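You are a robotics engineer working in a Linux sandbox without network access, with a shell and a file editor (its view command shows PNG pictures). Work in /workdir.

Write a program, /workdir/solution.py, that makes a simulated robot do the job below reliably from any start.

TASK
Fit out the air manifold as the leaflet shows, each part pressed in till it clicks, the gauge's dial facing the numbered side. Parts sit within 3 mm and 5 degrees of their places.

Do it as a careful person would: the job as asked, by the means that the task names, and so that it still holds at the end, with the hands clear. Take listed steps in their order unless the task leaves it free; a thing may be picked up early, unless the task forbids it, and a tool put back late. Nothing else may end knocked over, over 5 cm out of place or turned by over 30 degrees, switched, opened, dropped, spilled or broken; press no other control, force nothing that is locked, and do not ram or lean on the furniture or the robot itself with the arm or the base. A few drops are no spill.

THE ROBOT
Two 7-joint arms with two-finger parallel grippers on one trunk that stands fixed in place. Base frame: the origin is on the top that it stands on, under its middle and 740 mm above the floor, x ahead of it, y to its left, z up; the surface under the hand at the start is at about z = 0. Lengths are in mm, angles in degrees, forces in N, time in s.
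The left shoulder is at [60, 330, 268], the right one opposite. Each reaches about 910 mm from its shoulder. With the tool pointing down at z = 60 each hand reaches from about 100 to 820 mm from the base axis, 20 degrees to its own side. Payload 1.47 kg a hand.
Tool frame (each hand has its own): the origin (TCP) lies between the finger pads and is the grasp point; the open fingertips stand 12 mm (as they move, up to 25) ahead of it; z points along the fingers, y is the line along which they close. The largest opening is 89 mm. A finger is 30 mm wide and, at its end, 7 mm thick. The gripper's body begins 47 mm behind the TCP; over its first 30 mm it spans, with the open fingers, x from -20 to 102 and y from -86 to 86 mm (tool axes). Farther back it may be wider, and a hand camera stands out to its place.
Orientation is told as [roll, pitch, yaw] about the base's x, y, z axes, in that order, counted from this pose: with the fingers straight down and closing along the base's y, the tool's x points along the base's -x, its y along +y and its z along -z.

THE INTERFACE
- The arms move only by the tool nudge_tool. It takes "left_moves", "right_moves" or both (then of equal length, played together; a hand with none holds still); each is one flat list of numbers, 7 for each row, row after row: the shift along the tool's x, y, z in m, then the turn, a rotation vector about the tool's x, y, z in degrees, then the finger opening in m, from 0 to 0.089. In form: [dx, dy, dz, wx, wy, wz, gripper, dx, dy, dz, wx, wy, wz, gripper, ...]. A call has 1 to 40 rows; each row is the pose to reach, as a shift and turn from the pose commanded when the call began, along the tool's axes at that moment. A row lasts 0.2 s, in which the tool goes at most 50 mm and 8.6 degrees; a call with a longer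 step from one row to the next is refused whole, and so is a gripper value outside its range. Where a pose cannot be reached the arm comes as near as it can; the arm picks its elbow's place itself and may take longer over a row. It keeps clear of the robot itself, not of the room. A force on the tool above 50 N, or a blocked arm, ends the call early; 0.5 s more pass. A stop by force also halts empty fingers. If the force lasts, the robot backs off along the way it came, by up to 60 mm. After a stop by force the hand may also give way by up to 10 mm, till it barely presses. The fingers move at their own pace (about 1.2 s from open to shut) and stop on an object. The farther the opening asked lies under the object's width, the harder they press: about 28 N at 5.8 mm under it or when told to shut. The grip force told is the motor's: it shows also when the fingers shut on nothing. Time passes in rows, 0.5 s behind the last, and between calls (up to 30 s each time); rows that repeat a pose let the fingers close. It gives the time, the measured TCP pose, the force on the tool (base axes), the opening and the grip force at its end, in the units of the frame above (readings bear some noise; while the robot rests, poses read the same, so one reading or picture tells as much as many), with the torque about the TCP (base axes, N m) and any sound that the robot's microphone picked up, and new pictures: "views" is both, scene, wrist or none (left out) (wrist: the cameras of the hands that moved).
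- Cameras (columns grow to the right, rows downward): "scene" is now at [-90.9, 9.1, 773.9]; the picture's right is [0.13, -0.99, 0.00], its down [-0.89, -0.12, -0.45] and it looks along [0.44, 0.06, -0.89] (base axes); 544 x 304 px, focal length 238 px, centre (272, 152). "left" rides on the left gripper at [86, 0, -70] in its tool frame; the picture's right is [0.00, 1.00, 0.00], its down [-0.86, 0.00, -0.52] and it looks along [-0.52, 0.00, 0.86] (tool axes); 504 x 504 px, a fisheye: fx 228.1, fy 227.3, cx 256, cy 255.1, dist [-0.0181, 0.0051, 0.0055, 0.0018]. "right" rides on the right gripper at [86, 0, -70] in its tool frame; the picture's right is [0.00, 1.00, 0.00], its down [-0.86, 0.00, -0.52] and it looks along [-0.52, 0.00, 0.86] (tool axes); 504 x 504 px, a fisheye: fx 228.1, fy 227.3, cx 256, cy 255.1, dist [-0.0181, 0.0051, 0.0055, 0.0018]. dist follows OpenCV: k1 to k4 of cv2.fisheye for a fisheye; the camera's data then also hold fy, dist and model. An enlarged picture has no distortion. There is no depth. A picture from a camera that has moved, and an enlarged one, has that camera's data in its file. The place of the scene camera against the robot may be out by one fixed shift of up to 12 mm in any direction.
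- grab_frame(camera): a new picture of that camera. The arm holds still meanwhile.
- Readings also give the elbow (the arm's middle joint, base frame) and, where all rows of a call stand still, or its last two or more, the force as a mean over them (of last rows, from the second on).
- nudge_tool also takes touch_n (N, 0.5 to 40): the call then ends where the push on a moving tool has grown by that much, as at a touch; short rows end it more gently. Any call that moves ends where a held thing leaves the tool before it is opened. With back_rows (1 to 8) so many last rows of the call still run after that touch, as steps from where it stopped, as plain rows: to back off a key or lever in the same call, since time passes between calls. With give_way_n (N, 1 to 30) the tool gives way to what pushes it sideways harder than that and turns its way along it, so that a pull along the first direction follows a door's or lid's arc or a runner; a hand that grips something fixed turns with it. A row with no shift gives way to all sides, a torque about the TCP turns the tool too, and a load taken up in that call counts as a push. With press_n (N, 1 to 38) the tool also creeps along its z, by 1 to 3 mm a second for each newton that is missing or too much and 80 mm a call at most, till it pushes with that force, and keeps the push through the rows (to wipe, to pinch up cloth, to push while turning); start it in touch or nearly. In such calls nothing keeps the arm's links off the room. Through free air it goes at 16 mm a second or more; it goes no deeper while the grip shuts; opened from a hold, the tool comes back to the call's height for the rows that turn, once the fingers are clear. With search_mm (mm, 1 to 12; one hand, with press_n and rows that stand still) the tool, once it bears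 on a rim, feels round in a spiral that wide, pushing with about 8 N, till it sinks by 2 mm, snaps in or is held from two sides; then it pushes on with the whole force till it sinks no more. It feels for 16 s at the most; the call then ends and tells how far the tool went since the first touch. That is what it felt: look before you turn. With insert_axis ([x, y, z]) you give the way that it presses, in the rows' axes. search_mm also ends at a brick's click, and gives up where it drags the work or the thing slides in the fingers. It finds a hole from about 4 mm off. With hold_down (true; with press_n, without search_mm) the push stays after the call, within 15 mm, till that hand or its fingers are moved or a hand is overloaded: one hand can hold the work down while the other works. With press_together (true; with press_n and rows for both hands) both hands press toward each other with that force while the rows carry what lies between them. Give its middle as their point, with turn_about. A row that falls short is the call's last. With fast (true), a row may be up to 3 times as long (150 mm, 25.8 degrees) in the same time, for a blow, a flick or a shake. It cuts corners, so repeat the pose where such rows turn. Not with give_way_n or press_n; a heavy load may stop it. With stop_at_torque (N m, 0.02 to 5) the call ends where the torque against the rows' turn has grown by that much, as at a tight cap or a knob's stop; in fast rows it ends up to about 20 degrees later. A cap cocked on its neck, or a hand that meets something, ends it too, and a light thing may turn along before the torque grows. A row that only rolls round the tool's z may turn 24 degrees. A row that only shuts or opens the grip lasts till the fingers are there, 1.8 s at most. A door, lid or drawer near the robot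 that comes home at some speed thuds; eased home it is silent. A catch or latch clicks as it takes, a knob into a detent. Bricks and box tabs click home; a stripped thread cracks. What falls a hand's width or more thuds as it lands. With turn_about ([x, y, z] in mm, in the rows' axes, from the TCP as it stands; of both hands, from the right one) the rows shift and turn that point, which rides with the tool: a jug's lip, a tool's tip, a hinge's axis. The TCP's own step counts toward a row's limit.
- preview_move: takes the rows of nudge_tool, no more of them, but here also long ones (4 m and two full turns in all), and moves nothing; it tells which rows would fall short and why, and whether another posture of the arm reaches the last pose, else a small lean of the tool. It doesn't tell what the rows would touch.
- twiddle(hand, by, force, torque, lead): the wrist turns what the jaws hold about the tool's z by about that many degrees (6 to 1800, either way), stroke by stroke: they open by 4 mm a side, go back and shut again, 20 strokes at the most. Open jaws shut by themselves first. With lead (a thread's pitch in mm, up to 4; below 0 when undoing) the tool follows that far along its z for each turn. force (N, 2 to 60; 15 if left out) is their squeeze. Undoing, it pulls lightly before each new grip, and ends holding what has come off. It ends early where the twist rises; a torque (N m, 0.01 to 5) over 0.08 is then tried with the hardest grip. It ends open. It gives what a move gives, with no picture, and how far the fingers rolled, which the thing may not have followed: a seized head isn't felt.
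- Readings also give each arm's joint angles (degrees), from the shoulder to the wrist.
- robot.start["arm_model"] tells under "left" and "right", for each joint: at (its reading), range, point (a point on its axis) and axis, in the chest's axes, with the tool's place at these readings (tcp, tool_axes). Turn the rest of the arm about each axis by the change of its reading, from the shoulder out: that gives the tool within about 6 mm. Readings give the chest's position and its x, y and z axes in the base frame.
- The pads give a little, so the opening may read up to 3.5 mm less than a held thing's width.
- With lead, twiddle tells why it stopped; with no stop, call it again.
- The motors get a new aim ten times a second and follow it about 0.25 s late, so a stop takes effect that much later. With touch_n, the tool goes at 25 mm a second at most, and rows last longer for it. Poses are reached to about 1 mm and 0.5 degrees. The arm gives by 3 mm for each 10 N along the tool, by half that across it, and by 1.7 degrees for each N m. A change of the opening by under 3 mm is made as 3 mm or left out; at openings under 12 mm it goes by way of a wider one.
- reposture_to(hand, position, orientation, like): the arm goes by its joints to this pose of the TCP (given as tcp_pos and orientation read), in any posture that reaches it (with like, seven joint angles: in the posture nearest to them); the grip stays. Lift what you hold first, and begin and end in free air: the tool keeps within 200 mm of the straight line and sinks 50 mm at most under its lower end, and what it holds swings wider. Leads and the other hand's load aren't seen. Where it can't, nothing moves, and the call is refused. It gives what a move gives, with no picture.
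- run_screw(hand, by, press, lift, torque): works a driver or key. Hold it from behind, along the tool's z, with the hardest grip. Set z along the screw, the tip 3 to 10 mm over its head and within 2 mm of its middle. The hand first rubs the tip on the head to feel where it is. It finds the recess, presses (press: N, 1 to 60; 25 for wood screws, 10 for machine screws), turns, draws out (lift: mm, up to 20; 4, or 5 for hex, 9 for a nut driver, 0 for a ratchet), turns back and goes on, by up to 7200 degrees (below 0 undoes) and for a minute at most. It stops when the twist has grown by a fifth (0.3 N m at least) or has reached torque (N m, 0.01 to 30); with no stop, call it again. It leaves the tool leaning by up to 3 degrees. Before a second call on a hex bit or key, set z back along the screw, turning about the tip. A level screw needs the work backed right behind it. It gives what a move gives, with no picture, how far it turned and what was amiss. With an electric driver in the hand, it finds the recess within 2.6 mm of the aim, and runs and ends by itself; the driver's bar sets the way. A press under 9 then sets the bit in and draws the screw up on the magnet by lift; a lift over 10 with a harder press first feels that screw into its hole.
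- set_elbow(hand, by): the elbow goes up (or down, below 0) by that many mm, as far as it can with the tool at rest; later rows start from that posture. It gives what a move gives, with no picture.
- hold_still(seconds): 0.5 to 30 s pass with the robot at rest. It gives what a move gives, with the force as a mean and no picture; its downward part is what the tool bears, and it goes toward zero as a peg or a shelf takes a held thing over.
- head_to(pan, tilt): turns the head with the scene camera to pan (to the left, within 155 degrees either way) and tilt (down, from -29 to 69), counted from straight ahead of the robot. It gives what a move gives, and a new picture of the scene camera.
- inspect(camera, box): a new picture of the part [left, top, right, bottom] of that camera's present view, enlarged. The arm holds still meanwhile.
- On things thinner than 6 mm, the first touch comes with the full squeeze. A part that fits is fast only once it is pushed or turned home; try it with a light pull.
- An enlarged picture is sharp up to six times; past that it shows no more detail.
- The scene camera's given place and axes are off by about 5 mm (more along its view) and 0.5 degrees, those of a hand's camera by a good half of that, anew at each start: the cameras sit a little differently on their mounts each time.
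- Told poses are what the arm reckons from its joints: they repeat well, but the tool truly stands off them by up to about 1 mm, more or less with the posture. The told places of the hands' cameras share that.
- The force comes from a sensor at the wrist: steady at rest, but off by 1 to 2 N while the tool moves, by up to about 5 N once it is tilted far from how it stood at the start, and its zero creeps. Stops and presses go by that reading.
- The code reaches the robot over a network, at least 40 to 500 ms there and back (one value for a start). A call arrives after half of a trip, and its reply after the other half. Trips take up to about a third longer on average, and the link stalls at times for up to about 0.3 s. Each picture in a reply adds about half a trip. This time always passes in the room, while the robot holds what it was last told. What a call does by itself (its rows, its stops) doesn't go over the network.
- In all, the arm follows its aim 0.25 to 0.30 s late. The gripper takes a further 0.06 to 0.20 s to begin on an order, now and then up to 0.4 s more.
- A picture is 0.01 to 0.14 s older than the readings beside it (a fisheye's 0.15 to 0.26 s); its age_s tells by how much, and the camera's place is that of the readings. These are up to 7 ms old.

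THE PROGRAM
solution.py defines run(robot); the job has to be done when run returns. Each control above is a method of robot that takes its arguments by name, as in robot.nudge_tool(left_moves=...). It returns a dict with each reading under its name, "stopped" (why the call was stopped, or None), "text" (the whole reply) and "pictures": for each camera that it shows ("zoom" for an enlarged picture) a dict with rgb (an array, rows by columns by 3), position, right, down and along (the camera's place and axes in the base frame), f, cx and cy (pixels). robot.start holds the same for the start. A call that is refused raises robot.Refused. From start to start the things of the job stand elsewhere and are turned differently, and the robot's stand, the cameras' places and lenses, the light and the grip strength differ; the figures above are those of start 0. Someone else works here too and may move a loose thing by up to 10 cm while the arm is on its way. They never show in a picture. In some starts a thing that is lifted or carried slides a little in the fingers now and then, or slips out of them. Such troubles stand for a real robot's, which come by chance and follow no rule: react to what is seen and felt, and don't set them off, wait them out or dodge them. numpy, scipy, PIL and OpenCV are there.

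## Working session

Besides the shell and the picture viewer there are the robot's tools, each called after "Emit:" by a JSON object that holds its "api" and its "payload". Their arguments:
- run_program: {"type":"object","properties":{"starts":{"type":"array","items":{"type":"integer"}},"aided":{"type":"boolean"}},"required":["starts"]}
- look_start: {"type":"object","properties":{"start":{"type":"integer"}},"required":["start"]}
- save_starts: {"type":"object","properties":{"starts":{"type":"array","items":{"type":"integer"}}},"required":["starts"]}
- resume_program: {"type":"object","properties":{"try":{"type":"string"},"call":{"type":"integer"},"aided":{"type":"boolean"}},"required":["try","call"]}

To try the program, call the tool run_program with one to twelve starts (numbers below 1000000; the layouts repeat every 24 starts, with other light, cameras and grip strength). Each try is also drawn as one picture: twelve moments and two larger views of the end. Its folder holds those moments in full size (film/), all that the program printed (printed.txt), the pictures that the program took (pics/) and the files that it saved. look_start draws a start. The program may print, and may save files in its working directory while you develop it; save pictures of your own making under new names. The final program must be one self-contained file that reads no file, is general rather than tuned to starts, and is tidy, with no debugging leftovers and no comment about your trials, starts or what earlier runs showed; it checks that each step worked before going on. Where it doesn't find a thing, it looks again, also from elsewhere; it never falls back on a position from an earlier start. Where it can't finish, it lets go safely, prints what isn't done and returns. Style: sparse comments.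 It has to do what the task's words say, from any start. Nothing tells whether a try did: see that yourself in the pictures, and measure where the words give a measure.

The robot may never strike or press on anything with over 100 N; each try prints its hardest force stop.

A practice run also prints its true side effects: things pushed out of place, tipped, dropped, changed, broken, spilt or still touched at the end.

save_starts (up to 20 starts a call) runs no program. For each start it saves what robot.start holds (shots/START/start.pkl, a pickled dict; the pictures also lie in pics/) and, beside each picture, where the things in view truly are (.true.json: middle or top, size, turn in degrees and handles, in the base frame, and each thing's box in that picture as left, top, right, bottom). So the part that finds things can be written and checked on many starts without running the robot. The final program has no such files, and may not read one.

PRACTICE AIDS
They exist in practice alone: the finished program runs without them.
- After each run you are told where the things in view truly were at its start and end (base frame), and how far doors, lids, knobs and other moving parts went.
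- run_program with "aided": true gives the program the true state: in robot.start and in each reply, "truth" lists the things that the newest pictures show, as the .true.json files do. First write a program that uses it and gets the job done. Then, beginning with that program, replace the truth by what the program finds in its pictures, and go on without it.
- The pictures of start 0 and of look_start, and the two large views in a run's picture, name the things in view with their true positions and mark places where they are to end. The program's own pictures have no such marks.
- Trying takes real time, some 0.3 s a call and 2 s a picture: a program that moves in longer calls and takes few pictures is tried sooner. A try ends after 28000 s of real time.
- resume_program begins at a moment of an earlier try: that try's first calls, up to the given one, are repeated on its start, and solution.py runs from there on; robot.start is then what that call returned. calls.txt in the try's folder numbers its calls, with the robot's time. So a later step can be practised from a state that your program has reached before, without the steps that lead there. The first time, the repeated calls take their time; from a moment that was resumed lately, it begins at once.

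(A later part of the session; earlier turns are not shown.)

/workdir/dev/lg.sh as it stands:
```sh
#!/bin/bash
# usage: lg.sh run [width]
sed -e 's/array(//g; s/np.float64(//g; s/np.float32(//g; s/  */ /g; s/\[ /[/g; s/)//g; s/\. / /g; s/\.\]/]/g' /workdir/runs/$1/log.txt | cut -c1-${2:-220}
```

```bash
cd /workdir && sed -n 1,300p src/f_job.py
```

```text
# ---------------------------------------------------------------- the job

def lifted(hand, T, opening=None):
    """The pose from which the hand comes straight to this one: from above, or at a slant beside the robot's body."""
    room, rises = hand.room, np.arange(0, 140, 7.0)[:, None]
    spheres = carried(T[None], hand.tool_spheres(opening, 2))
    body = room.trunk + room.keep_out
    away = min((T[:3, 3] * (1, 1, 0) - (*foot[:2], 0) for foot in (np.zeros(2), hand.arm.shoulder,
                                                                    hand.partner.arm.shoulder)), key=norm)
    for slant in (0, 0.25, 0.5, 0.8):
        path = spheres + np.c_[rises * (EZ + slant * unit(away)), 0 * rises][:, None]
        gaps = box_gap(path, body)
        if gaps.min() > min(gaps[0] - 1, 8) and gaps[-1] > 10:
            break
    free = box_gap(path[3:], [box for box in room.boxes() if box not in body]) > 18
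    return shifted(T, path[3 + free.argmax() if free.any() else -1, 0, :3] - spheres[0, 0, :3])


def viewpoints(room, point, distance, leans, tilts=(15, 0, 31)):
    """Tool poses, with costs, that put the camera at this distance from a point, above it or leaning aside."""
    poses, costs = [], []
    for lean, towards in [(lean, towards) for lean in leans for towards in range(0, 360, 60 if lean else 360)]:
        aside = turn(heading(towards) * lean)
        eye = point + distance * aside[:, 2]
        if box_gap(chain(10, 25, eye, point + 30 * EZ)[None], room.trunk)[0] > 0:
            for yaw in range(0, 360, 60 if lean else 30):
                for tilt in tilts[:1] if lean else tilts:
                    R = aside @ tool_down(yaw, tilt)
                    poses.append(pose(eye - R @ CAMERA[:3, 3], R))
                    costs.append(lean / 3 + abs(tilt - tilts[0]) / 12)
    return np.array(poses).reshape(-1, 4, 4), np.array(costs)


class Job:
    def __init__(self, robot):
        self.robot, self.room = robot, Room()
        self.hands = [Hand(robot, name, self.room) for name in HANDS]
        self.hands[0].partner, self.hands[1].partner = self.hands[::-1]
        arms = [hand.arm for hand in self.hands]
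        self.room.trunk, self.room.keep_out = trunk_boxes(arms), keep_out_boxes(arms)
        self.busy = None
        self.placed = False  # whether the present part stands in its port, yet to be pressed
        self.reaches = {}
        self.rounds = 0

    def use(self, hand):
        hand.partner.park()
        self.busy = hand

    def visit(self, point, poses, costs, hands=None):
        """Brings one of the hands to one of the poses."""
        nearest = sorted(self.hands, key=lambda h: norm((h.arm.shoulder - point)[:2]) - 100 * (h is self.busy))
        for hand in hands or nearest:
            clear = box_gap(carried(poses, hand.tool_spheres()), self.room.boxes()) > 15 if len(poses) else []
            if np.isfinite(hand.prospect(poses[clear][:, None], costs[clear])):
                with excused():
                    self.use(hand)
                    hand.go(poses[clear][:, None], costs[clear])
                    return hand
        raise Trouble("no hand can look at that place")

    # Getting to know the room

    def prepare(self):
        for hand in self.hands:
            hand.choose_rests()
        self.find_block(self.calibrate)
        for hand in self.hands:
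            hand.choose_rests()
        self.measure_cards()
        self.survey()

    def find_block(self, examine):
        for pan, tilt in ((0, 62), (25, 55), (-25, 55)):
            for hand in self.hands:
                hand.park()
            view = View(self.hands[0].call("head_to", pan=pan, tilt=tilt)["pictures"]["scene"])
            if pan:
                self.hands[0].call("head_to", pan=0, tilt=62)
            for _, rough in block_places(view)[:2]:
                try:
                    return examine(rough)
                except Trouble as trouble:
                    log("find_block:", trouble)  #DEV
                    continue
        raise Trouble("the manifold block is nowhere to be seen")

    def calibrate(self, rough):
        """Each hand turns about its own axis over the block, which shows how its camera sits."""
        sightings, top = [], apply(rough, BLOCK_TOP * EZ)
        for hand in sorted(self.hands, key=lambda h: -norm(h.arm.shoulder - top)):
            ways, costs = [], []
            for lean in (0, 20, 35):
                aside = turn(np.cross(EZ, unit((hand.arm.shoulder - top) * (1, 1, 0))) * lean)
                for first in range(0, 360, 45):
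                    sweep = [(200, yaw) for yaw in range(0, 181, 30)] + [(170, 180), (140, 180)]
                    sweep += [(110, yaw) for yaw in range(180, -1, -30)]
                    ways.append([pose(top + far * aside[:, 2], aside @ tool_down(first + yaw)) for far, yaw in sweep])
                    costs.append(lean / 10)
            self.use(hand)
            tints = []
            for T in ways[hand.go(ways, costs)][::3]:
                hand.slide(T)
                view = hand.mask(hand.look(top, 115))
                seen, score = fit_block(view, rough, 12 if sightings else 35)
                log("calib", hand.name, round(score, 2))  #DEV
                if score > 0.45 and (not sightings or seen[:3, 0] @ rough[:3, 0] > 0):
                    sightings.append((hand.name, hand.T, view, seen))
                    rough = flat(seen)
                elif not sightings:
                    raise Trouble("that is not the block")
                tints.append(view.tint)
            hand.tint = np.median(tints, 0)
        corrections, self.room.block, miss = calibrate(sightings)
        log("calib rms", miss, self.room.block[:3, 3], yaw_of(self.room.block[:3, 0]))  #DEV
        for hand in self.hands:
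            hand.correction = corrections.get(hand.name, hand.correction)
        self.room.middle = self.room.block[1, 3]

    def measure_block(self, rough):
        top = apply(rough, BLOCK_TOP * EZ)
        self.room.block = rough
        hand = self.visit(top, *viewpoints(self.room, top, 300, (0, 15), (15,)))
        view = hand.mask(hand.look(top, 125))
        seen, score = max((fit_block(view, rough @ pose(R=turn(EZ * flip)), 30, self.room.block_bodies())
                           for flip in (0, 180)), key=lambda f: f[1])
        log("block again", seen[:3, 3], yaw_of(seen[:3, 0]), round(score, 2))  #DEV
        if score < 0.45:
            raise Trouble("that is not the block")
        self.room.block = flat(seen)

    def measure_cards(self):
        """Measures the leaflets behind the work from pairs of pictures, so that the hands can go near them."""
        points = []
        for y in self.room.middle + np.array([330, 0, -330]):
            target = np.array([480, y, 0])
            turns = [turn(EY * -20) @ tool_down(yaw, 15) for yaw in (135, 225, 45, -45, 160, 200, 20, -20)]
            poses = np.array([pose(target - R @ (CAMERA[:3, 3] + 490 * SIGHT), R) for R in turns])
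            hand = self.visit(target, poses, np.array([0, 0, 0, 0, 4, 4, 4, 4]))
            views = [hand.mask(hand.look(target, 380))]
            hand.slide(hand.aim @ pose((0, 55 * np.sign(-hand.aim[0, 1]), 0)))
            views.append(hand.mask(hand.look(target, 380)))
            points.append(stereo(*views))
        cards = standing_cards(np.vstack(points))
        log("cards", [(b.T[:3, 3].round(), b.half[0].round()) for b in cards])  #DEV
        if cards:
            self.room.cards = cards + [slab(pose((1115, 0, 0)), 500, 2000, 0, 280)]

    def survey(self, wanted=None, near=None):
        """Looks over the table from above, from other places each time, till a wanted part newly shows."""
        room, offset = self.room, ((0, 0), (-60, 110), (45, -110))[self.rounds % 3]
        self.rounds += 1
        places = [np.array([x + offset[0], room.middle + y + offset[1], 0.0])
                  for x, y in ((390, 240), (140, 240), (140, 0), (390, 0), (390, -240), (140, -240))]
        if near is not None:
            places = [near * (1, 1, 0)] + sorted(places, key=lambda p: norm(p - near))
        for place in places:
            try:
                hand = self.visit(place, *viewpoints(room, place, 420, (0, 15), (15,)))
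            except Trouble:
                continue
            view = hand.mask(hand.look(place, 185))
            found = [part for kind in ([wanted] if wanted else KINDS)
                     for part in room.find(view, kind, place, 210, 2.0, FALLEN if wanted else RESTING)]
            known = [part.middle() for part in room.loose if part.score > part.kind.sure]
            room.loose = distinct(room.loose + found)
            room.note_clutter(view, place, 170)
            if not wanted:
                room.first_views.append(view)
            elif any(part.score > part.kind.sure + 0.05 and all(norm(part.middle() - p) > 20 for p in known)
                     for part in found):
                break
        if not wanted:
            room.first_parts = [part.middle() for part in room.loose if part.score > part.kind.sure]
        log("survey", [(p.kind.name[:5], *p.middle()[:2].round(), round(p.score, 2)) for p in room.loose if p.score > 0.3 and wanted in (None, p.kind)])  #DEV

    # Picking up

    def inserts(self, hand, number):
        """Whether the hand reaches a port from straight above."""
        port = self.room.port(number, 130)
        key = (hand.name, *np.round(port[:2, 3] / 15))
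        if key not in self.reaches:
            ways = [[pose(port[:3, 3] + z * EZ, axes(-EZ, side * port[:3, 0])) for z in (40, -65)] for side in (1, -1)]
            self.reaches[key] = hand.prospect(ways, [0, 0]) < 14
        return self.reaches[key]

    def grasp_ways(self, hand, part, number, seen):
        useful = {"head": self.inserts(hand, number), "stem": self.inserts(hand.partner, number), "move": False}
        grasps = [g._replace(cost=g.cost + (0 if useful[g.use] else 14), use=g.use if useful[g.use] else "move")
                  for g in free_grasps(part, self.room, seen)]
        grasps = sorted(grasps, key=lambda g: g.cost)
        grasps = grasps[:50] + grasps[50::max(1, len(grasps) // 60)]
        return grasps, [[lifted(hand, g.T, g.opening), g.T] for g in grasps]

    def grasp_cost(self, hand, part, number, seen):
        grasps, ways = self.grasp_ways(hand, part, number, seen)
        return hand.prospect(ways, [g.cost for g in grasps]) + 8 * part.balked.count(hand.name)

    def examine(self, hand, part):
        """Looks straight down on a part; returns the view, and the part as it now lies."""
        room, place = self.room, part.middle()
        hand = self.visit(place, *viewpoints(room, place, 225, (0, 12, 24)), [hand, hand.partner])
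        view = hand.look(place, 58)
        room.loose.remove(part)
        rivals = [kind for kind in (LARGE, SMALL) if part.kind in (LARGE, SMALL)] or [part.kind]
        found = []
        for half, effort in ((30, RESTING), (55, FALLEN), (30, LEANING)):
            found += [p for kind in rivals for p in room.find(view, kind, place, half, 1.2, effort)]
            found = distinct(found)
            log("examine", part.kind.name, [(p.kind.name[:5], p.middle(), round(p.coarse, 2), round(p.fine, 2), round(angle(p.T[:3, 2], EZ))) for p in found[:2]], true(part.kind, found[0].middle() if found else place))  #DEV
            if any(p.kind is part.kind and p.score > p.kind.sure + 0.06 for p in found):
                break
        found = [p for p in found if p.score > p.kind.sure - 0.03]
        mine = [p for p in found if p.kind is part.kind]
        room.loose = distinct([p for p in room.loose if all(norm(p.middle() - f.middle()) > 10 for f in found)] + found)
        if not mine or mine[0] not in room.loose:
            room.note_clutter(view, place, 55)
            text = f"the {part.kind.name} is not where it was seen"
            raise Lost(text, place) if part.score > part.kind.sure else Trouble(text)
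        mine[0].spoiled, mine[0].balked = part.spoiled, part.balked
        room.note_clutter(view, place, 55, mine[0])
        return view, mine[0]

    def pick(self, part, number):
        """Picks a part up with the hand and hold that best suit its port."""
        hand = min(self.hands, key=lambda h: self.grasp_cost(h, part, number, False) - 2 * (h is self.busy))
        above, part = self.examine(hand, part)
        part.T = straightened(part)
        costs = {h: self.grasp_cost(h, part, number, True) - 4 * (h is self.busy) for h in self.hands}
        hand = min(costs, key=costs.get)
        if not np.isfinite(costs[hand]):
            part.score *= 0.8
            raise Trouble(f"no hand can take the {part.kind.name} where it lies")
        views = [above] * (hand is self.busy)
        self.use(hand)
        grasps, ways = self.grasp_ways(hand, part, number, True)
        hand.grip(grasps[0].opening)
        part.balked.append(hand.name)
        index = hand.go(ways, [g.cost for g in grasps])
        part.balked.pop()
        grasp, before = grasps[index], part.T
        log("grasp", hand.name, grasp.use, round(grasp.cost, 1), grasp.opening, costs[hand].round(1))  #DEV

        hand.grip(grasp.opening)
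        view = hand.mask(hand.look(part.middle(), part.kind.length / 2 + 12))
        ray = unit(above.eye - part.middle())
        offsets = np.vstack([grid(2.4, 2.4, 1.2) + z * ray for z in np.arange(-6, 19, 1.2)])
        tries = [T for _, T in search(view, part.kind.bodies, [part.T], offsets, 1.2, 3)]
        again = fit(views + [view], part.kind, tries + [part.T], (2, 2, 2, 4, 4, 4))
        log("second", again.middle(), again.middle() - part.middle(), round(again.score, 2), round(angle(again.T[:3, 2], EZ), 1), true(part.kind, again.middle()))  #DEV
        if refine([view], part.kind.bodies, again.T, np.eye(6) * 0.1, 0.3)[1] < 0.3:
            raise Trouble(f"the {part.kind.name} has moved")
        part.T = straightened(again)
        turned = turn_vector(part.T[:3, :3] @ before[:3, :3].T)
        moved = part.middle() - apply(before, part.kind.middle)
        target = nudged(grasp.T, np.r_[moved, turned if grasp.use == "head" else turned * EZ], apply(before, part.kind.middle))
        tips = apply(target, finger_spheres(grasp.width)[:, :3])[:, 2].min()
        target = shifted(target, EZ * max(0, 2.3 - tips))

        part.spoiled.append(target)
        clear = max(8, apply(part.T, part.kind.skin)[:, 2].max() + 8 - tips, 30 - tips)
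        out = (ways[index][0] - grasp.T)[:3, 3]
        hand.slide(shifted(target, out * clear / out[2]))
        short = hand.feel(target, 5)
        log("   down", short, hand.T[:3, 3] - target[:3, 3], hand.force)  #DEV
        if short > 2.5:
            raise Trouble(f"the fingers met something beside the {part.kind.name}")
        hand.take(part.kind, part.T, grasp.width)
        hand.load.use, hand.load.taken = grasp.use, hand.T[:3, :3]
        self.room.loose.remove(part)
        hand.withdraw(lifted(hand, hand.aim))

    def look_in_hand(self, hand):
        """Finds how the part sits between the fingers now; returns the view, told in the tool frame."""
        part = hand.load
        view = hand.look(apply(hand.T, part.middle()), part.kind.length / 2 + 14, hand.T)
        offsets = np.vstack([grid(12, 12, 1.2)[:, (0, 2, 1)] + aside * EY for aside in (-1.2, 0, 1.2)])
        part.T = held_pose(view, part, hand.width, offsets, lambda T: T, 1.5)
        log("   ", true(part.kind, apply(hand.T, part.middle())))  #DEV
        return view

    # Changing the hold

    def hand_over(self, giver):
        """The other hand takes the part by its head, along its axis."""
        taker, kind = giver.partner, giver.load.kind
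        self.look_in_hand(giver)
        stations = [(np.array([x, y, z], float), turn(EZ * azimuth) @ np.array([0, taker.side * np.cos(a), np.sin(a)]))
                    for x in (280, 360) for y in (-90, 0, 90) for z in (150, 220) for azimuth in (-25, 0, 25)
                    for a in np.radians((0, 25, 50))]
        ways, costs, chosen = [], [], []
        for point, axis in stations:
            R = swing(giver.load.T[:3, 2], axis)
            for roll in range(0, 360, 30):
                T = pose(R=turn(axis * roll) @ R)
                T = shifted(T, point - apply(T, giver.load.middle()))
                if T[2, 2] < 0.1 and T[0, 2] > -0.45 and T[1, 2] * giver.side < 0.2:
```

```bash
cd /workdir && sed -n 300,600p src/f_job.py; cat dev/main1.py dev/rec.py dev/res.py dev/mk.sh
```

```text
                if T[2, 2] < 0.1 and T[0, 2] > -0.45 and T[1, 2] * giver.side < 0.2:
                    ways.append([T])
                    costs.append((point[2] - 150) / 40 + 2 * T[2, 2])
        ways, costs = np.array(ways), np.array(costs)
        clear = giver.tool_gap(ways[:, 0]) > 18
        ways, costs = ways[clear], costs[clear]
        best = {}
        for plan in giver.postures(ways, costs, seeds=3):
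            best.setdefault(plan.way, plan)
        for way in list(best)[:40]:
            offers, risks = self.offers(taker, giver, ways[way, 0])
            plans = taker.postures(offers, risks, best[way].q, seeds=3)
            if plans:
                chosen.append((best[way].cost + plans[0].cost, way))
        if not chosen:
            raise Trouble("the hands cannot meet")
        first = [way for _, way in sorted(chosen)[:3]]
        giver.go(ways[first], np.arange(len(first)) * 3)
        self.look_in_hand(giver)
        taker.grip(kind.width + 14)
        offers, risks = self.offers(taker, giver, giver.T)
        ready, target = offers[taker.go(offers, risks)]
        log("meet", giver.T[:3, 3], giver.T[:3, 2], target[:3, 2], sorted(chosen)[0])  #DEV

        planned = giver.T @ giver.load.T
        view = taker.look(apply(planned, kind.middle), kind.length / 2 + 14)
        across = axes(apply(planned, kind.middle) - view.eye, view.T[:3, 0]).T
        tries = [planned] + [T for _, T in search(view, kind.bodies, [planned], grid(3, 3, 0.6) @ across, 0.8, 2)]
        freedom = np.hstack([across * np.array([[1.5], [1.5], [0.2]]), np.zeros((3, 3))])
        T, score = max((refine([view], kind.bodies, T, freedom, 0.8) for T in tries), key=lambda f: f[1])
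        log("taker", (T - planned)[:3, 3] @ taker.T[:3, :3], round(score, 2), true(kind, apply(T, kind.middle)))  #DEV
        T = T if score > 0.4 else planned
        target = T @ inverse(planned) @ target
        taker.slide(target @ pose((0, 0, kind.hold - kind.length - 6)))
        short = taker.feel(target, 4)
        log("   in", short, taker.T[:3, 3] - target[:3, 3], taker.force)  #DEV
        if short > 2.5:
            raise Trouble("the hands touched before the part was between the fingers")
        taker.take(kind, T, kind.width)
        taker.load.use, taker.refuge = "head", None
        giver.let_go(6)
        giver.withdraw(giver.aim @ pose((0, 0, -60)))

    def offers(self, taker, giver, T):
        """The taker's ways to the part's head while the giver's tool is at this pose."""
        kind, held = giver.load.kind, T @ giver.load.T
        across = held[:3, 0] if kind is GAUGE else T[:3, 1]
        opening = kind.width + 14
        ways, risks = [], []
        for roll in (0, 180) if kind is GAUGE else (0, 90, 180, 270):
            R = axes(-held[:3, 2], across) @ turn(EZ * roll)
            target = pose(apply(held, EZ * kind.hold) - tip_depth(kind.width) * R[:, 2], R)
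            way = np.array([target @ pose((0, 0, kind.hold - kind.length - 30)), target])
            spheres = carried(way, taker.tool_spheres(opening))
            gap = min(sphere_gap(spheres, carried(T[None], PALM)).min(), box_gap(spheres, self.room.boxes()).min(),
                      sphere_gap(spheres[:, :len(PALM)], carried(T[None], finger_spheres(giver.width + 13))).min())
            if gap > 8:
                ways.append(way)
                risks.append(max(0, 30 - gap) / 3 + 3 * (roll % 180 > 0))
        return ways, risks

    def bare_spots(self, hand):
        """Yields, spot by spot, ways to set the held part down as it was taken up, and their costs."""
        room, kind = self.room, hand.load.kind
        held = hand.load.taken @ hand.load.T[:3, :3]
        rest = max(kind.rests[:-1] + kind.upsets + [pose()],
                   key=lambda T: T[2, 2] * held[2, 2] + (T[2, 1] * held[2, 1] if kind is GAUGE else 0)
                   + np.sqrt(abs((1 - T[2, 2] ** 2) * (1 - held[2, 2] ** 2))))
        up = held @ (rest[2, :3] if kind is GAUGE or abs(rest[2, 2]) > 0.99 else
                     unit(held[2] * (1, 1, 0)) * norm(rest[2, :2]) + rest[2, 2] * EZ)
        level = swing(up, EZ) @ held
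        level = pose(apply(rest, kind.middle)[2] * EZ - level @ kind.middle, level)
        spots = grid(190, 420, 12) + (270, room.middle / 2, 0)
        turns = np.array([pose(R=turn(EZ * yaw)) @ level for yaw in range(0, 360, 30)])
        outline = apply(turns, np.linspace(0, kind.length, 5)[:, None] * EZ)
        space = room.elbow_room(spots[:, None, None] + outline).min(2) - kind.solids[-1][0]
        costs = np.maximum(0, 28 - space) + (norm(spots - (280, 0, 0)) / 40)[:, None] + np.where(space < 10, np.inf, 0)
        for _ in range(14):
            index = costs.min(1).argmin()
            options = np.flatnonzero(costs[index] < min(costs[index].min() + 6, np.inf))
            tools = shifted(pose(), spots[index]) @ turns[options] @ inverse(hand.load.T)
            good = box_gap(carried(tools, hand.tool_spheres()), room.things()) > 8 if len(tools) else []
            ways, own = [[lifted(hand, T), T] for T in tools[good]], costs[index, options[good]]
            costs[norm(spots - spots[index]) < 40] = np.inf
            if hand.prospect(ways, own - own.min(initial=99)) < 14:
                yield ways, own

    def put_down(self, hand, number=None):
        """Sets the held part on a bare spot, if it can where it is easy to take up in the way that its port needs."""
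        self.use(hand)
        self.look_in_hand(hand)
        load, chosen = hand.load, None
        for ways, costs in self.bare_spots(hand):
            there, hand.load = Part(load.kind, ways[0][1] @ load.T), None
            handy = not number or min(self.grasp_cost(h, there, number, False) for h in self.hands) < 14
            hand.load = load
            if handy or not chosen:
                chosen = ways, costs
            if handy:
                break
        if not chosen:
            raise Trouble(f"there is no bare spot for the {load.kind.name}")
        low = chosen[0][hand.go(*chosen)][1]
        hand.slide(shifted(low, 22 * EZ))
        short = hand.feel(shifted(low, -4 * EZ), 3)
        log("put", load.kind.name, low[:3, 3], round(short - 4, 1))  #DEV
        if short > 12:
            self.room.mark_clutter(apply(hand.T, load.middle()), 30)
            raise Trouble(f"the spot for the {load.kind.name} is not bare")
        self.room.loose.append(Part(load.kind, hand.T @ load.T))
        hand.let_go()
        hand.withdraw(lifted(hand, hand.aim))

    # Fitting

    def look_at_port(self, hand, number):
        """Finds the block again from where the hand is; False if it is not where it was."""
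        room = self.room
        view = hand.mask(hand.look(room.port(number, BLOCK_TOP + 8)[:3, 3], 52))
        if hand.load:
            view.usable[view.outline(apply(hand.T @ hand.load.T, hand.load.kind.skin))] = 0
        bodies, centre = room.block_bodies(), np.array([PORTS[number - 1], 0, BLOCK_TOP])
        tries = [room.block] + [T for _, T in search(view, bodies, [room.block], grid(6, 6, 1.2), 1.2, 2)]
        T, score = max((refine([view], bodies, T, np.diag([2, 2, 1, 0.2, 0.2, 0.5]), 1.5, centre) for T in tries),
                       key=lambda f: f[1])
        log("port", number, apply(T, centre) - apply(room.block, centre), round(yaw_of(T[:3, 0]) - yaw_of(room.block[:3, 0]), 2), round(score, 2))  #DEV
        if score > 0.3:
            room.block = shifted(flat(T), (apply(T, centre) - apply(flat(T), centre)) * (1, 1, 0))
        return score > 0.3

    def insertion(self, hand, number, height, yaw):
        """The tool's pose that stands the held part in a port, the fingers turned by `yaw` from across the block."""
        port = self.room.port(number, height)
        if hand.load.kind is GAUGE:
            return port @ inverse(hand.load.T)
        R = swing(hand.load.T[:3, 2], -EZ)
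        return port @ pose(R=turn(EZ * yaw) @ DOWN @ R) @ pose(-hand.load.T[:3, 3])

    def feel_rim(self, hand, number, yaw, view):
        """Touches the port's rim with the part's foot: one picture alone leaves its distance in doubt."""
        part, kind = hand.load, hand.load.kind
        rim = self.insertion(hand, number, kind.mouth, yaw) @ pose((0, 5, 0))
        hand.slide(shifted(rim, 14 * EZ))
        short = hand.feel(shifted(rim, -9 * EZ), 3, 3.0)
        log("   rim", round(short - 9, 1))  #DEV
        if short < 1:
            raise Trouble(f"the {kind.name} is not held as it seemed")
        touched, up = hand.T, hand.T[2, :3]
        hand.move(shifted(touched, 6 * EZ))

        def resting(T):
            return shifted(T, up * (kind.mouth - apply(touched @ T, kind.skin)[:, 2].min()))

        part.T = held_pose(view, part, hand.width, grid(14, 1.8, 0.6) @ axes(up, EX).T, resting, 0.1)

    def insert(self, hand, number):
        """Sets the held part into its port, deep enough to stand by itself."""
        kind = hand.load.kind
        self.use(hand)
        yaws = [0] if kind is GAUGE else [flip + turned for turned in (0, 15, -15, 30, -30) for flip in (0, 180)]
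        lows = [self.insertion(hand, number, kind.seat + 3, yaw) for yaw in yaws]
        ways = [[lifted(hand, T), T] for T in lows]
        yaw = yaws[hand.go(ways, [abs((yaw + 90) % 180 - 90) / 8 for yaw in yaws])]
        depth = kind.mouth - kind.seat - 2.5
        for _ in range(3):
            if not self.look_at_port(hand, number):
                raise Moved("the block is not where it was")
            view = self.look_in_hand(hand)
            if angle(hand.load.T[:3, 2], -EZ) > 22 or abs(hand.load.middle()[0]) > 14:
                raise Trouble(f"the {kind.name} has slid too far in the fingers")
            self.feel_rim(hand, number, yaw, view)
            mouth = self.insertion(hand, number, kind.mouth, yaw)
            hand.slide(shifted(mouth, 6 * EZ))
            hand.feel(shifted(mouth, 2 * EZ), 4, 2)
            short = hand.feel(shifted(mouth, -depth * EZ), 8, 2)
            log("   insert", round(depth - short, 1), "of", depth, (hand.T - mouth)[:3, 3] @ mouth[:3, :3])  #DEV
            if short > 1.5:
                hand.seek(9, 3.5)
                log("   sought", (hand.T - mouth)[:3, 3] @ mouth[:3, :3])  #DEV
            if mouth[2, 3] - hand.T[2, 3] > depth - 1.5:
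                self.placed = True
                if kind is GAUGE:
                    hand.press(32)
                hand.let_go(3)
                return hand.slide(shifted(hand.T, EZ * (kind.length - kind.hold + 10)))
            hand.slide(shifted(hand.T, (mouth[2, 3] - hand.T[2, 3] + 8) * EZ))
            hand.withdraw()
        raise Trouble(f"the {kind.name} does not go into port {number}")

    def press_home(self, hand, kind, number, force=35):
        """Presses a part that stands in its port with the shut fingertips, till it clicks."""
        top = self.room.port(number, kind.seat + kind.length)[:3, 3]
        home = pose(top + EZ * tip_depth(0), axes(-EZ, hand.T[:3, 0]))
        hand.grip(0)
        hand.slide(shifted(home, EZ * np.clip(hand.T[2, 3] - home[2, 3] - 3, 8, 18)))
        proud = hand.feel(shifted(home, -4 * EZ), 4) - 4
        log("   top", hand.T[:3, 3] - home[:3, 3], hand.force, hand.clicked)  #DEV
        if proud < -3:
            self.placed = False
            raise Lost(f"the {kind.name} is not in port {number}", top)
        if not hand.clicked:
            proud = hand.press(force) - home[2, 3]
        log("HOME", kind.name, number, hand.clicked, round(proud, 1), hand.T[:2, 3] - home[:2, 3])  #DEV
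        if not hand.clicked or proud > 1.8:
            raise Trouble(f"the {kind.name} has not clicked into port {number}")
        self.placed = False
        self.room.fitted.append((kind, number))
        hand.move(shifted(hand.T, 10 * EZ))
        hand.withdraw(lifted(hand, hand.aim))

    def candidate(self, kind):
        for doubt in (0, 0, 0.1, 0.1, 0.2):
            parts = [part for part in self.room.loose if part.kind is kind and part.score > max(0.2, kind.sure - doubt)]
            if parts:
                return max(parts, key=lambda part: part.score)
            self.survey(kind)
        raise Trouble(f"no {kind.name} is to be found")

    def advance(self, kind, number):
        """Takes the part one stage nearer to its port."""
        hand = next((hand for hand in self.hands if hand.load), None)
        if self.placed:
            self.press_home(self.busy, kind, number)
        elif hand is None:
            self.pick(self.candidate(kind), number)
        elif hand.load.use == "move":
            self.put_down(hand, number)
        elif hand.load.use == "stem":
            self.hand_over(hand)
        else:
            hand.clicked = False
            self.insert(hand, number)

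    def back_off(self):
        for hand in self.hands:
            if not hand.load and hand.refuge is not None and norm(hand.refuge[:3, 3] - hand.T[:3, 3]) > 3:
                hand.let_go(3)
            hand.withdraw()

    def fit(self, kind, number):
        trouble = None
        for _ in range(20):
            try:
                if trouble:
                    self.recover(trouble, kind)
                    trouble = None
                if (kind, number) in self.room.fitted:
                    return
                self.advance(kind, number)
            except Trouble as raised:
                trouble = raised
                log("TROUBLE", trouble)  #DEV
        raise trouble or Trouble(f"no hold on the {kind.name} would do")

    def recover(self, trouble, kind):
        self.back_off()
        if isinstance(trouble, Moved):
            self.find_block(self.measure_block)
        elif isinstance(trouble, Lost):
            self.survey(kind, trouble.place)
        else:
            for hand in self.hands:
                if hand.load:
                    hand.load.use = "move"


def run(robot):
    rec=Rec(robot); job=rec.job=Job(rec); t=time.time()
    try:
        job.prepare(); log('prepared',round(time.time()-t),rec.last['time'],rec.n)
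        for kind,n in [STEPS[i] for i in ORDER]:
            log('==',kind.name,n,round(time.time()-t),rec.last['time'],rec.n); job.fit(kind,n)
        for h in job.hands: h.park()
    except Exception: log(traceback.format_exc())
    log('end',round(time.time()-t),rec.last['time'],rec.n)


import pickle, time, traceback
np.set_printoptions(precision=1, suppress=True, linewidth=200)
LOG = open("log.txt", "w")
def log(*a): print(*a, file=LOG, flush=True)
def snap(job):
    r = job.room; P = lambda p: p and (p.kind.name, p.T, p.score, p.use)
    return dict(block=r.block, middle=r.middle, fitted=[(k.name, n) for k, n in r.fitted], loose=[P(p) for p in r.loose],
                cards=[(b.T, b.half) for b in r.cards], clutter=cv2.imencode(".png", r.clutter.astype("u1"))[1],
                first=None if getattr(r, "first_clutter", None) is None else cv2.imencode(".png", r.first_clutter.astype("u1"))[1],
                busy=job.busy and job.busy.name, rounds=job.rounds,
                hands={h.name: dict(correction=h.correction, tint=h.tint, T=h.T, q=h.q, width=h.width, aim=h.aim, opening=h.opening, load=P(h.load), refuge=h.refuge) for h in job.hands})
def unsnap(job, s):
    r = job.room; KN = {k.name: k for k in KINDS}
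    def P(p):
        if p:
            part = Part(KN[p[0]], p[1], p[2]); part.use = p[3] if len(p) > 3 else "head"; return part
    r.block, r.middle = s["block"], s["middle"]; r.fitted = [(KN[k], n) for k, n in s["fitted"]]; r.loose = [P(p) for p in s["loose"]]
    r.cards = [Box(*c) for c in s["cards"]]; r.clutter = cv2.imdecode(s["clutter"], -1) > 0
    r.first_clutter = r.clutter.copy() if s.get("first") is None else cv2.imdecode(s["first"], -1) > 0
    job.rounds = s.get("rounds", 1)
    for h in job.hands:
        h.__dict__.update(s["hands"][h.name]); h.load = P(h.load)
        if h.name == s.get("busy") or h.load and not s.get("busy"): job.busy = h
TRUTH = []
def true(kind, near):
    """True centre minus the estimate, and true tilt (aided runs only)."""
    words = kind.name.split()
    own = [t for t in TRUTH if all(w in t["name"] for w in words)]
    if not own: return ""
    t = min(own, key=lambda t: norm(t["centre"] - near))
    return f"TRUE{np.array(t['centre']) - near} {t['tilt']}"
class Rec:
    def __init__(s, robot, start=None):
        s.r = robot; s.start = start or robot.start; s.Refused = robot.Refused; s.calls = []; s.job = None; s.f = open("rec.pkl", "wb"); s.n = 0
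        pickle.dump(("start", {}, s.strip(s.start), ""), s.f); s.last = dict(s.start)
    def strip(s, r):
        r = dict(r); r["pictures"] = {c: {**{k: v for k, v in p.items() if k != "rgb"}, "png": cv2.imencode(".png", p["rgb"], [cv2.IMWRITE_PNG_COMPRESSION, 1])[1]} for c, p in r.get("pictures", {}).items()}
        return r
    def __getattr__(s, n):
        def f(**k):
            s.n += 1
            tag = snap(s.job) if s.job and n == "inspect" else ""
            try: r = getattr(s.r, n)(**k)
            except s.r.Refused as e:
                log("REFUSED", s.n, n, str(e)[:200]); pickle.dump((n, k, str(e), tag), s.f); s.f.flush(); raise
            pickle.dump((n, k, s.strip(r), tag), s.f); s.f.flush(); s.last.update(r)
            if n == "inspect": TRUTH[:] = r.get("truth") or []
            if n == "reposture_to":
                d = np.array(r[k["hand"] + "_joint angles"]) - k["like"]
                if np.abs(d).max() > 10 and not r.get("stopped"): log("posture off", s.n, d, np.array(k["like"]))
            if r.get("stopped") and "as was asked" not in r["stopped"]: log("STOP", s.n, n, r["stopped"][:150])
            if "out of reach" in r["text"] or "fall short" in r["text"]: log("SHORT", s.n, n, [l[:100] for l in r["text"].split("\n") if "reach" in l or "short" in l])
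            for l in r["text"].split("\n"):
                if l.startswith("heard") and "snap" not in l: log("SOUND", s.n, l[:100])
            return r
        return f
"""usage: res.py RUN CALL main.py  -- builds a solution.py that resumes the job as it stood at an inspect call"""
import sys,glob,base64,zlib; sys.path.insert(0,'/workdir/dev')
from load import *
rec=load('runs/'+sys.argv[1]); i=int(sys.argv[2]); assert rec[i][0]=='inspect'
start=dict(rec[0][2]); start.pop('truth',None); start['pictures']={c:{**{k:v for k,v in p.items() if k!='png'},'rgb':np.zeros((504,1,1),'u1')} for c,p in start['pictures'].items()}
blob=base64.b64encode(zlib.compress(pickle.dumps((start,rec[i][3])))).decode()
s=''.join(open(f).read() for f in sorted(glob.glob('src/*.py'))+['dev/rec.py'])
s+=f'''
import base64, zlib
def resumed(robot):
    start, s = pickle.loads(zlib.decompress(base64.b64decode("{blob}")))
    rec = Rec(robot, start); job = rec.job = Job(rec); unsnap(job, s); return rec, job
'''+open(sys.argv[3]).read()
open('solution.py','w').write(s); compile(s,'s','exec')
#!/bin/bash
cd /workdir; (cat src/*.py dev/rec.py dev/main1.py; echo "ORDER=${1:-list(range(15))}") > solution.py; python3 -c "import ast;ast.parse(open('solution.py').read())"
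```

```bash
cd /workdir && cp -r src /tmp/src_026 && cat dev/lib.py dev/calls.py dev/brief.sh; ls runs | tail; grep -n "beside\|second\|down \|grasp\|examine" runs/026_start0/log.txt | cut -c1-220 | head -120
```

```text
import sys; sys.path.insert(0,'/workdir/dev')
from load import *
src(globals())
def overlay(v,bodies,T,crop=None,zoom=1,im=None):
    f=features(bodies,T,v.eye); im=v.rgb if im is None else im
    c=v.project(f.edges.mean(0)); o=np.zeros(2)
    if crop:
        o=np.round(c-crop); im=cv2.getRectSubPix(v.rgb,(2*crop,2*crop),tuple(o+crop-0.5))
    im=cv2.resize(im,None,fx=zoom,fy=zoom,interpolation=cv2.INTER_CUBIC)
    for u,s in zip(v.project(f.edges),v.sees(f.edges)):
        cv2.circle(im,tuple(np.round(((u-o+0.5)*zoom-0.5)*8).astype(int)),8,(0,255,0) if s else (255,0,255),-1,cv2.LINE_AA,3)
    return im
def log(*a): print(*a)
KN={k.name:k for k in KINDS}
class Fake:
    class Refused(Exception): pass
    def __init__(s,rec,i=0): s.rec=rec; s.i=i; s.start=dec(rec[0][2])
    def __getattr__(s,n):
        def f(**k):
            s.i+=1
            if s.i>=len(s.rec) or s.rec[s.i][0]!=n: raise StopIteration(f'{s.i} wanted {n}')
            r=s.rec[s.i][2]
            if isinstance(r,str): raise s.Refused(r)
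            return dec(r)
        return f
_jobs={}
def restore(rec,i):
    """The job as it stood before inspect call i."""
    if id(rec) not in _jobs: _jobs[id(rec)]=Job(Fake(rec))
    job=_jobs[id(rec)]; job.robot.i=i-1; s=rec[i][3]; r=job.room
    P=lambda p: p and Part(KN[p[0]],p[1],p[2])
    r.block,r.middle=s['block'],s['middle']; r.fitted=[(KN[k],n) for k,n in s['fitted']]; r.loose=[P(p) for p in s['loose']]
    r.cards=[Box(*c) for c in s['cards']]; r.clutter=cv2.imdecode(s['clutter'],-1)>0
    for h in job.hands:
        h.__dict__.update(s['hands'][h.name]); h.load=P(h.load)
    hand=job.hands[HANDS.index(rec[i][1]['camera'])]
    return job,hand,View(dec(rec[i][2])['pictures']['zoom'],hand.T@hand.correction@inverse(hand.T),hand.tint)
exec(open('/workdir/dev/lib.py').read())
rec=load('runs/'+sys.argv[1]); np.set_printoptions(precision=1)
for i in range(int(sys.argv[2]),min(len(rec),int(sys.argv[3])+1)):
    n,k,r,_=rec[i]
    if isinstance(r,str): print(i,n,'REFUSED',r[:100]); continue
    h=k.get('hand') or ('left' if 'left_moves' in k else 'right' if 'right_moves' in k else None)
    if not h or h+'_tcp_pos' not in r: print(i,n); continue
    rows=np.array(k.get(h+'_moves',[0]*7)).reshape(-1,7)
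    extra=[l[:130] for l in r['text'].split('\n') if not l.startswith(('left','right','time','chest','head '))]
    print(i,n[:5],h[0],len(rows),rows[-1]*[1000,1000,1000,1,1,1,1000],*[f'{a}={b}' for a,b in k.items() if a.endswith('_n')],'->',np.array(r[h+'_tcp_pos']),np.array(r[h+'_orientation']),np.array(r[h+'_force']),r[h+'_grip_width'],*extra)
#!/bin/bash
# usage: brief.sh run [width] -- the log without the routine lines
/workdir/dev/lg.sh $1 400 | grep -v '^calib\|^ bear\|^ down\|^ top\|^ take\|it sank and bears\|^ *$\|^ *[~^]*$' | sed 's/ \(0\.[0-9]*\) \[[0-9 -]*\]$/ \1/; s/large cartridge/LC/g; s/small cartridge/SC/g' | awk '/^ TRUE/{printf "%s",$0;next}{printf "\n%s",$0}' | cut -c1-${2:-150}
021_start8
022_start0
023_start0
023_start1
023_start2
023_start8
024_start0
025_start0
026_start0
026_start8
23:examine large cartridge [('large', array([436.9,  50.7,   9.6]), 0.79, 0.72, 1)] TRUE[-1.9  0.3  2.4] 0
24:grasp right head 0.0 38.1 -3.7
25:second [436.7  50.6  10.8] [-0.1 -0.1  1.2] 0.7 0.3 TRUE[-1.7  0.4  1.2] 0
26:   down 0.03834782541187987 [-0.1 -0.   0. ] [-0.1 -0.2 -0.2]
38:examine large cartridge [('large', array([539.2, 311.7,   9.8]), 0.96, 0.72, 1)] TRUE[-1.2  0.3  2.2] 0
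39:grasp left move 22.0 38.1 19.6
40:second [539.2 311.8   9.6] [ 0.  -0.  -0.1] 0.63 0.6 TRUE[-1.2  0.2  2.4] 0
41:   down -0.671261373483123 [ 0.2 -0.2 -0.7] [-0.3 -0.1 -0.3]
46:examine large cartridge [('large', array([162. , -46.2,   8.8]), 0.78, 0.7, 1)] TRUE[-1.   0.2  3.2] 0
47:grasp left head 0.0 38.1 -3.6
48:second [161.9 -46.2  11.2] [0.  0.2 2.4] 0.7 0.2 TRUE[-0.9  0.2  0.8] 0
49:   down -0.012481682104285232 [ 0.3  0.1 -0. ] [-0.1  0.   0. ]
61:examine small cartridge [('small', array([187.6, 288.1,   9.9]), 0.78, 0.65, 0)] TRUE[-1.6 -0.1  2.1] 0
62:grasp right move 22.8 33.6 19.4
63:second [187.5 287.8   7.6] [-0.1 -0.3 -2.3] 0.63 0.6 TRUE[-1.5  0.2  4.4] 0
64:   down 10.569088580869595 [-0.4  0.6 10.6] [-1.   0.2 -0.1]
65:TROUBLE the fingers met something beside the small cartridge
66:examine small cartridge [('small', array([430.8, 100.7,  10.5]), 0.79, 0.74, 1)] TRUE[-0.8  0.3  1.5] 0
67:grasp right head 0.0 33.6 -3.7
68:second [430.7 100.6  11.5] [ 0.  -0.1  1. ] 0.72 0.2 TRUE[-0.7  0.4  0.5] 0
69:   down -0.4396200641620624 [-0.1 -0.1 -0.4] [-0.1 -0.2 -0.4]
81:examine large cartridge [('large', array([ 63.4, 115.8,   9.5]), 0.77, 0.66, 0)] TRUE[-1.4  0.2  2.5] 0
82:grasp right head 1.0 38.1 -1.9
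83:second [ 63.2 115.8  11. ] [-0.1 -0.   1.4] 0.7 0.1 TRUE[-1.2  0.2  1. ] 0
84:   down -0.1169552373200974 [ 0.1 -0.4 -0.1] [-0.3 -0.1 -0.4]
99:examine small cartridge [('small', array([187.2, 288.2,   9. ]), 0.77, 0.7, 0)] TRUE[-1.2 -0.2  3. ] 0
100:grasp right head 14.9 33.6 18.7
101:second [187.1 288.3  10.9] [-0.1  0.2  1.9] 0.69 0.5 TRUE[-1.1 -0.3  1.1] 0
102:   down 2.3423149022610548 [-0.1  0.6  2.4] [-1.1 -1.8  3.7]
120:examine blue collet [('blue ', array([ 249. , -248.3,   10.7]), 0.86, 0.87, 3)] TRUE[ 0.   0.3 -1.7] 0
121:grasp left head 3.2 33.5 0.0
122:second [ 248.5 -248.1    8.3] [-0.2  0.  -2.5] 0.68 0.7 TRUE[0.5 0.1 0.7] 0
123:   down 0.20452570089691854 [-0.5  0.4  0.2] [-0.1  0.2  0.2]
138:examine blue collet [('blue ', array([103.1, -55.9,  10.5]), 0.86, 0.85, 2)] TRUE[-0.1 -0.1 -1.5] 0
139:grasp left head 11.3 33.5 9.4
140:second [104.6 -56.1   9.7] [ 1.6  0.1 -0.7] 0.58 0.4 TRUE[-1.6  0.1 -0.7] 0
141:   down 0.042912875102458475 [0.1 0.1 0. ] [-0.1 -0.3  0. ]
156:examine orange collet [('orang', array([167.8,  86.9,   7.8]), 0.86, 0.77, 0)] TRUE[-0.8 -0.9  1.2] 0
157:grasp left head 3.3 29.14 1.9
158:second [167.4  86.6   7.4] [-0.4 -0.3 -0.4] 0.58 1.1 TRUE[-0.4 -0.6  1.6] 0
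159:   down -0.07831523083861647 [-0.2  0.2 -0.1] [ 0.  -0.2  0. ]
192:examine orange collet [('orang', array([161.9, -22.4,   8.6]), 0.83, 0.86, 1)] TRUE[-0.9 -0.6  0.4] 0
193:grasp left head 3.8 29.14 0.1
194:second [161.6 -22.3   7.8] [-0.2  0.1 -0.8] 0.72 0.2 TRUE[-0.6 -0.7  1.2] 0
195:   down 0.1144808506017317 [0.2 0.2 0.1] [-0.1 -0.3  0.2]
210:examine blue collet [('blue ', array([394.2, -36.6,  10.5]), 0.86, 0.8, 1)] TRUE[-1.2 -0.4 -1.5] 0
211:grasp left head 5.8 33.5 2.3
212:second [393.6 -34.8  10.1] [-0.6  1.7 -0.4] 0.55 0.4 TRUE[-0.6 -2.2 -1.1] 0
213:   down 0.2354756947624897 [0.4 0.2 0.2] [-0.2 -0.5  0.4]
225:examine orange collet [('orang', array([121. , 207.2,   8.2]), 0.78, 0.87, 0)] TRUE[-1.  -0.2  0.8] 0
226:grasp right head 5.5 29.14 6.6
227:second [121.  207.2   8.4] [ 0.1 -0.   0.2] 0.85 0.1 TRUE[-1.  -0.2  0.6] 0
228:   down -0.023132683551166756 [ 0.1 -0.2 -0. ] [-0.1 -0.1 -0.1]
241:examine hose tail [('hose ', array([261. , -48.6,   9.2]), 0.58, 0.52, 96)] TRUE[-2.  -0.4 -0.2] 96
242:grasp right move 18.8 17.8 15.3
243:second [260.8 -49.2   8.6] [-0.2 -0.5 -0.6] 0.54 95.9 TRUE[-1.8  0.2  0.4] 96
244:   down 0.15930284196608405 [0.1 0.2 0.2] [ 0.   0.  -0.4]
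249:examine hose tail [('hose ', array([139.3,   1.3,   8.9]), 0.72, 0.7, 95)] TRUE[-1.3 -0.3  0.1] 96
250:grasp right stem 8.3 24.0 4.7
251:second [139.2   1.5   8.6] [-0.1  0.2 -0.4] 0.6 95.5 TRUE[-1.2 -0.5  0.4] 96
252:   down 0.5357923121863395 [0.2 0.5 0.5] [-0.2 -0.1 -0.4]
284:examine stopper [('stopp', array([ 410.3, -147.4,    9.1]), 0.73, 0.73, 84)] TRUE[-1.3  0.4  0.9] 83
285:grasp left stem 4.8 19.0 1.7
286:second [ 410.3 -147.3    7.7] [-0.   0.1 -1.4] 0.63 84.5 TRUE[-1.3  0.3  2.3] 83
287:   down -0.2635328623039531 [ 0.1  0.3 -0.3] [-0.4 -0.2  0.3]
308:examine hose tail [('hose ', array([444.9, -17.8,   9.2]), 0.56, 0.58, 96)] TRUE[-1.9 -0.2 -0.2] 96
309:grasp right stem 3.8 24.0 0.4
310:second [444.7 -17.8   8.3] [-0.2 -0.  -0.9] 0.52 96.5 TRUE[-1.7 -0.2  0.7] 96
311:   down -0.09727146784138825 [ 0.3  0.2 -0.1] [-0.4  0.2 -0.5]
332:examine silencer [('silen', array([229.6, 360.6,   6.9]), 0.65, 0.59, 90)] TRUE[ 0.4 -0.6  1.1] 90
333:examine silencer [('silen', array([229.6, 360.6,   6.9]), 0.65, 0.59, 90)] TRUE[ 0.4 -0.6  1.1] 90
334:examine silencer [('silen', array([229.2, 360.5,   3.8]), 0.59, 0.62, 88)] TRUE[ 0.8 -0.5  4.2] 90
335:grasp right stem 9.9 15.0 11.3
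336:second [230.2 361.2   5.7] [1.  0.7 2. ] 0.69 90.1 TRUE[-0.2 -1.2  2.3] 90
337:   down 7.210703979318213 [0.1 0.2 7.2] [-0.5 -0.4  0.5]
338:TROUBLE the fingers met something beside the silencer
339:examine silencer [('silen', array([231. , 360.5,   6.9]), 0.69, 0.71, 91)] TRUE[-1.  -0.5  1.1] 90
340:grasp right stem 6.8 15.0 10.6
341:second [231.  360.6   7.7] [-0.   0.   0.8] 0.63 90.6 TRUE[-1.  -0.6  0.3] 90
342:   down 6.482525082612347 [0.1 0.2 6.5] [-0.4  0.1 -0.3]
343:TROUBLE the fingers met something beside the silencer
344:examine silencer [('silen', array([230.2, 361.4,   7.2]), 0.75, 0.65, 90)] TRUE[-0.2 -1.4  0.8] 90
345:grasp left stem 10.4 15.0 10.0
346:second [230.2 361.4   6.9] [-0.  -0.1 -0.3] 0.51 89.6 TRUE[-0.2 -1.4  1.1] 90
347:   down 0.4704453841507813 [ 0.1 -0.6  0.5] [0.7 0.5 0. ]
373:examine silencer [('silen', array([184.9,  19.7,   6.9]), 0.63, 0.63, 90)] TRUE[-0.9  0.3  1.1] 90
374:examine silencer [('silen', array([184.9,  19.7,   6.9]), 0.63, 0.63, 90)] TRUE[-0.9  0.3  1.1] 90
375:examine silencer [('silen', array([184.9,  19.7,   6.9]), 0.58, 0.65, 92)] TRUE[-0.9  0.3  1.1] 90
376:grasp right move 23.4 20.0 20.3
377:second [184.9  19.2   5.9] [-0.  -0.5 -0.9] 0.61 88.9 TRUE[-0.9  0.8  2.1] 90
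378:   down 9.750822056655315 [-0.2  0.3  9.8] [-0.8 -0.5  0.3]
379:TROUBLE the fingers met something beside the silencer
380:examine silencer [('silen', array([185.7,  19.8,   7.1]), 0.61, 0.55, 91)] TRUE[-1.7  0.2  0.9] 90
381:examine silencer [('silen', array([185.7,  19.8,   7.1]), 0.61, 0.55, 91)] TRUE[-1.7  0.2  0.9] 90
382:examine silencer [('silen', array([185.3,  18.9,  10.2]), 0.58, 0.57, 82)] TRUE[-1.3  1.1 -2.2] 90
383:grasp right move 21.8 59.0 20.4
384:second [185.3  20.1   7.4] [ 0.1  1.3 -2.9] 0.64 90.1 TRUE[-1.3 -0.1  0.6] 90
385:   down 6.457138245127003 [0.6 1.8 6.5] [-0.6  0.  -0.4]
386:TROUBLE the fingers met something beside the silencer
388:examine silencer [('silen', array([185.2,  19.6,   6.7]), 0.63, 0.63, 90)] TRUE[-1.2  0.4  1.3] 90
389:examine silencer [('silen', array([185.2,  19.6,   6.7]), 0.63, 0.63, 90)] TRUE[-1.2  0.4  1.3] 90
390:examine silencer [('silen', array([185.2,  19.6,   6.7]), 0.63, 0.63, 90)] TRUE[-1.2  0.4  1.3] 90
391:grasp right move 17.5 20.0 15.4
392:second [185.2  19.6   6.3] [-0.1 -0.  -0.4] 0.66 89.7 TRUE[-1.2  0.4  1.7] 90
393:   down -0.08160985352221807 [-0.2  0.1 -0.1] [-0.7  0.3 -0.6]
398:examine silencer [('silen', array([162.4,   2. ,   6.9]), 0.74, 0.63, 91)] TRUE[-1.4 -0.   1.1] 90
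399:grasp right stem 0.0 20.0 -3.4
400:second [162.3   2.    7. ] [-0.1 -0.1  0.1] 0.62 90.4 TRUE[-1.3  0.   1. ] 90
401:   down -0.24345506757460883 [ 0.3  0.3 -0.2] [-0.5  0.4 -0.6]
421:examine gauge [('gauge', array([ 382.1, -221. ,   11.6]), 0.78, 0.64, 86), ('gauge', array([ 421.8, -188.6,    9.6]), 0.37, 0.24, 86)] TRUE[-0.1 -0.  -1.6] 90
422:grasp left stem 3.8 20.0 0.3
423:second [ 381.8 -220.7   11.6] [-0.3  0.3  0. ] 0.52 86.3 TRUE[ 0.2 -0.3 -1.6] 90
424:   down -0.2853170205023516 [ 0.6 -0.3 -0.3] [ 0.2 -1.  -0.2]
```

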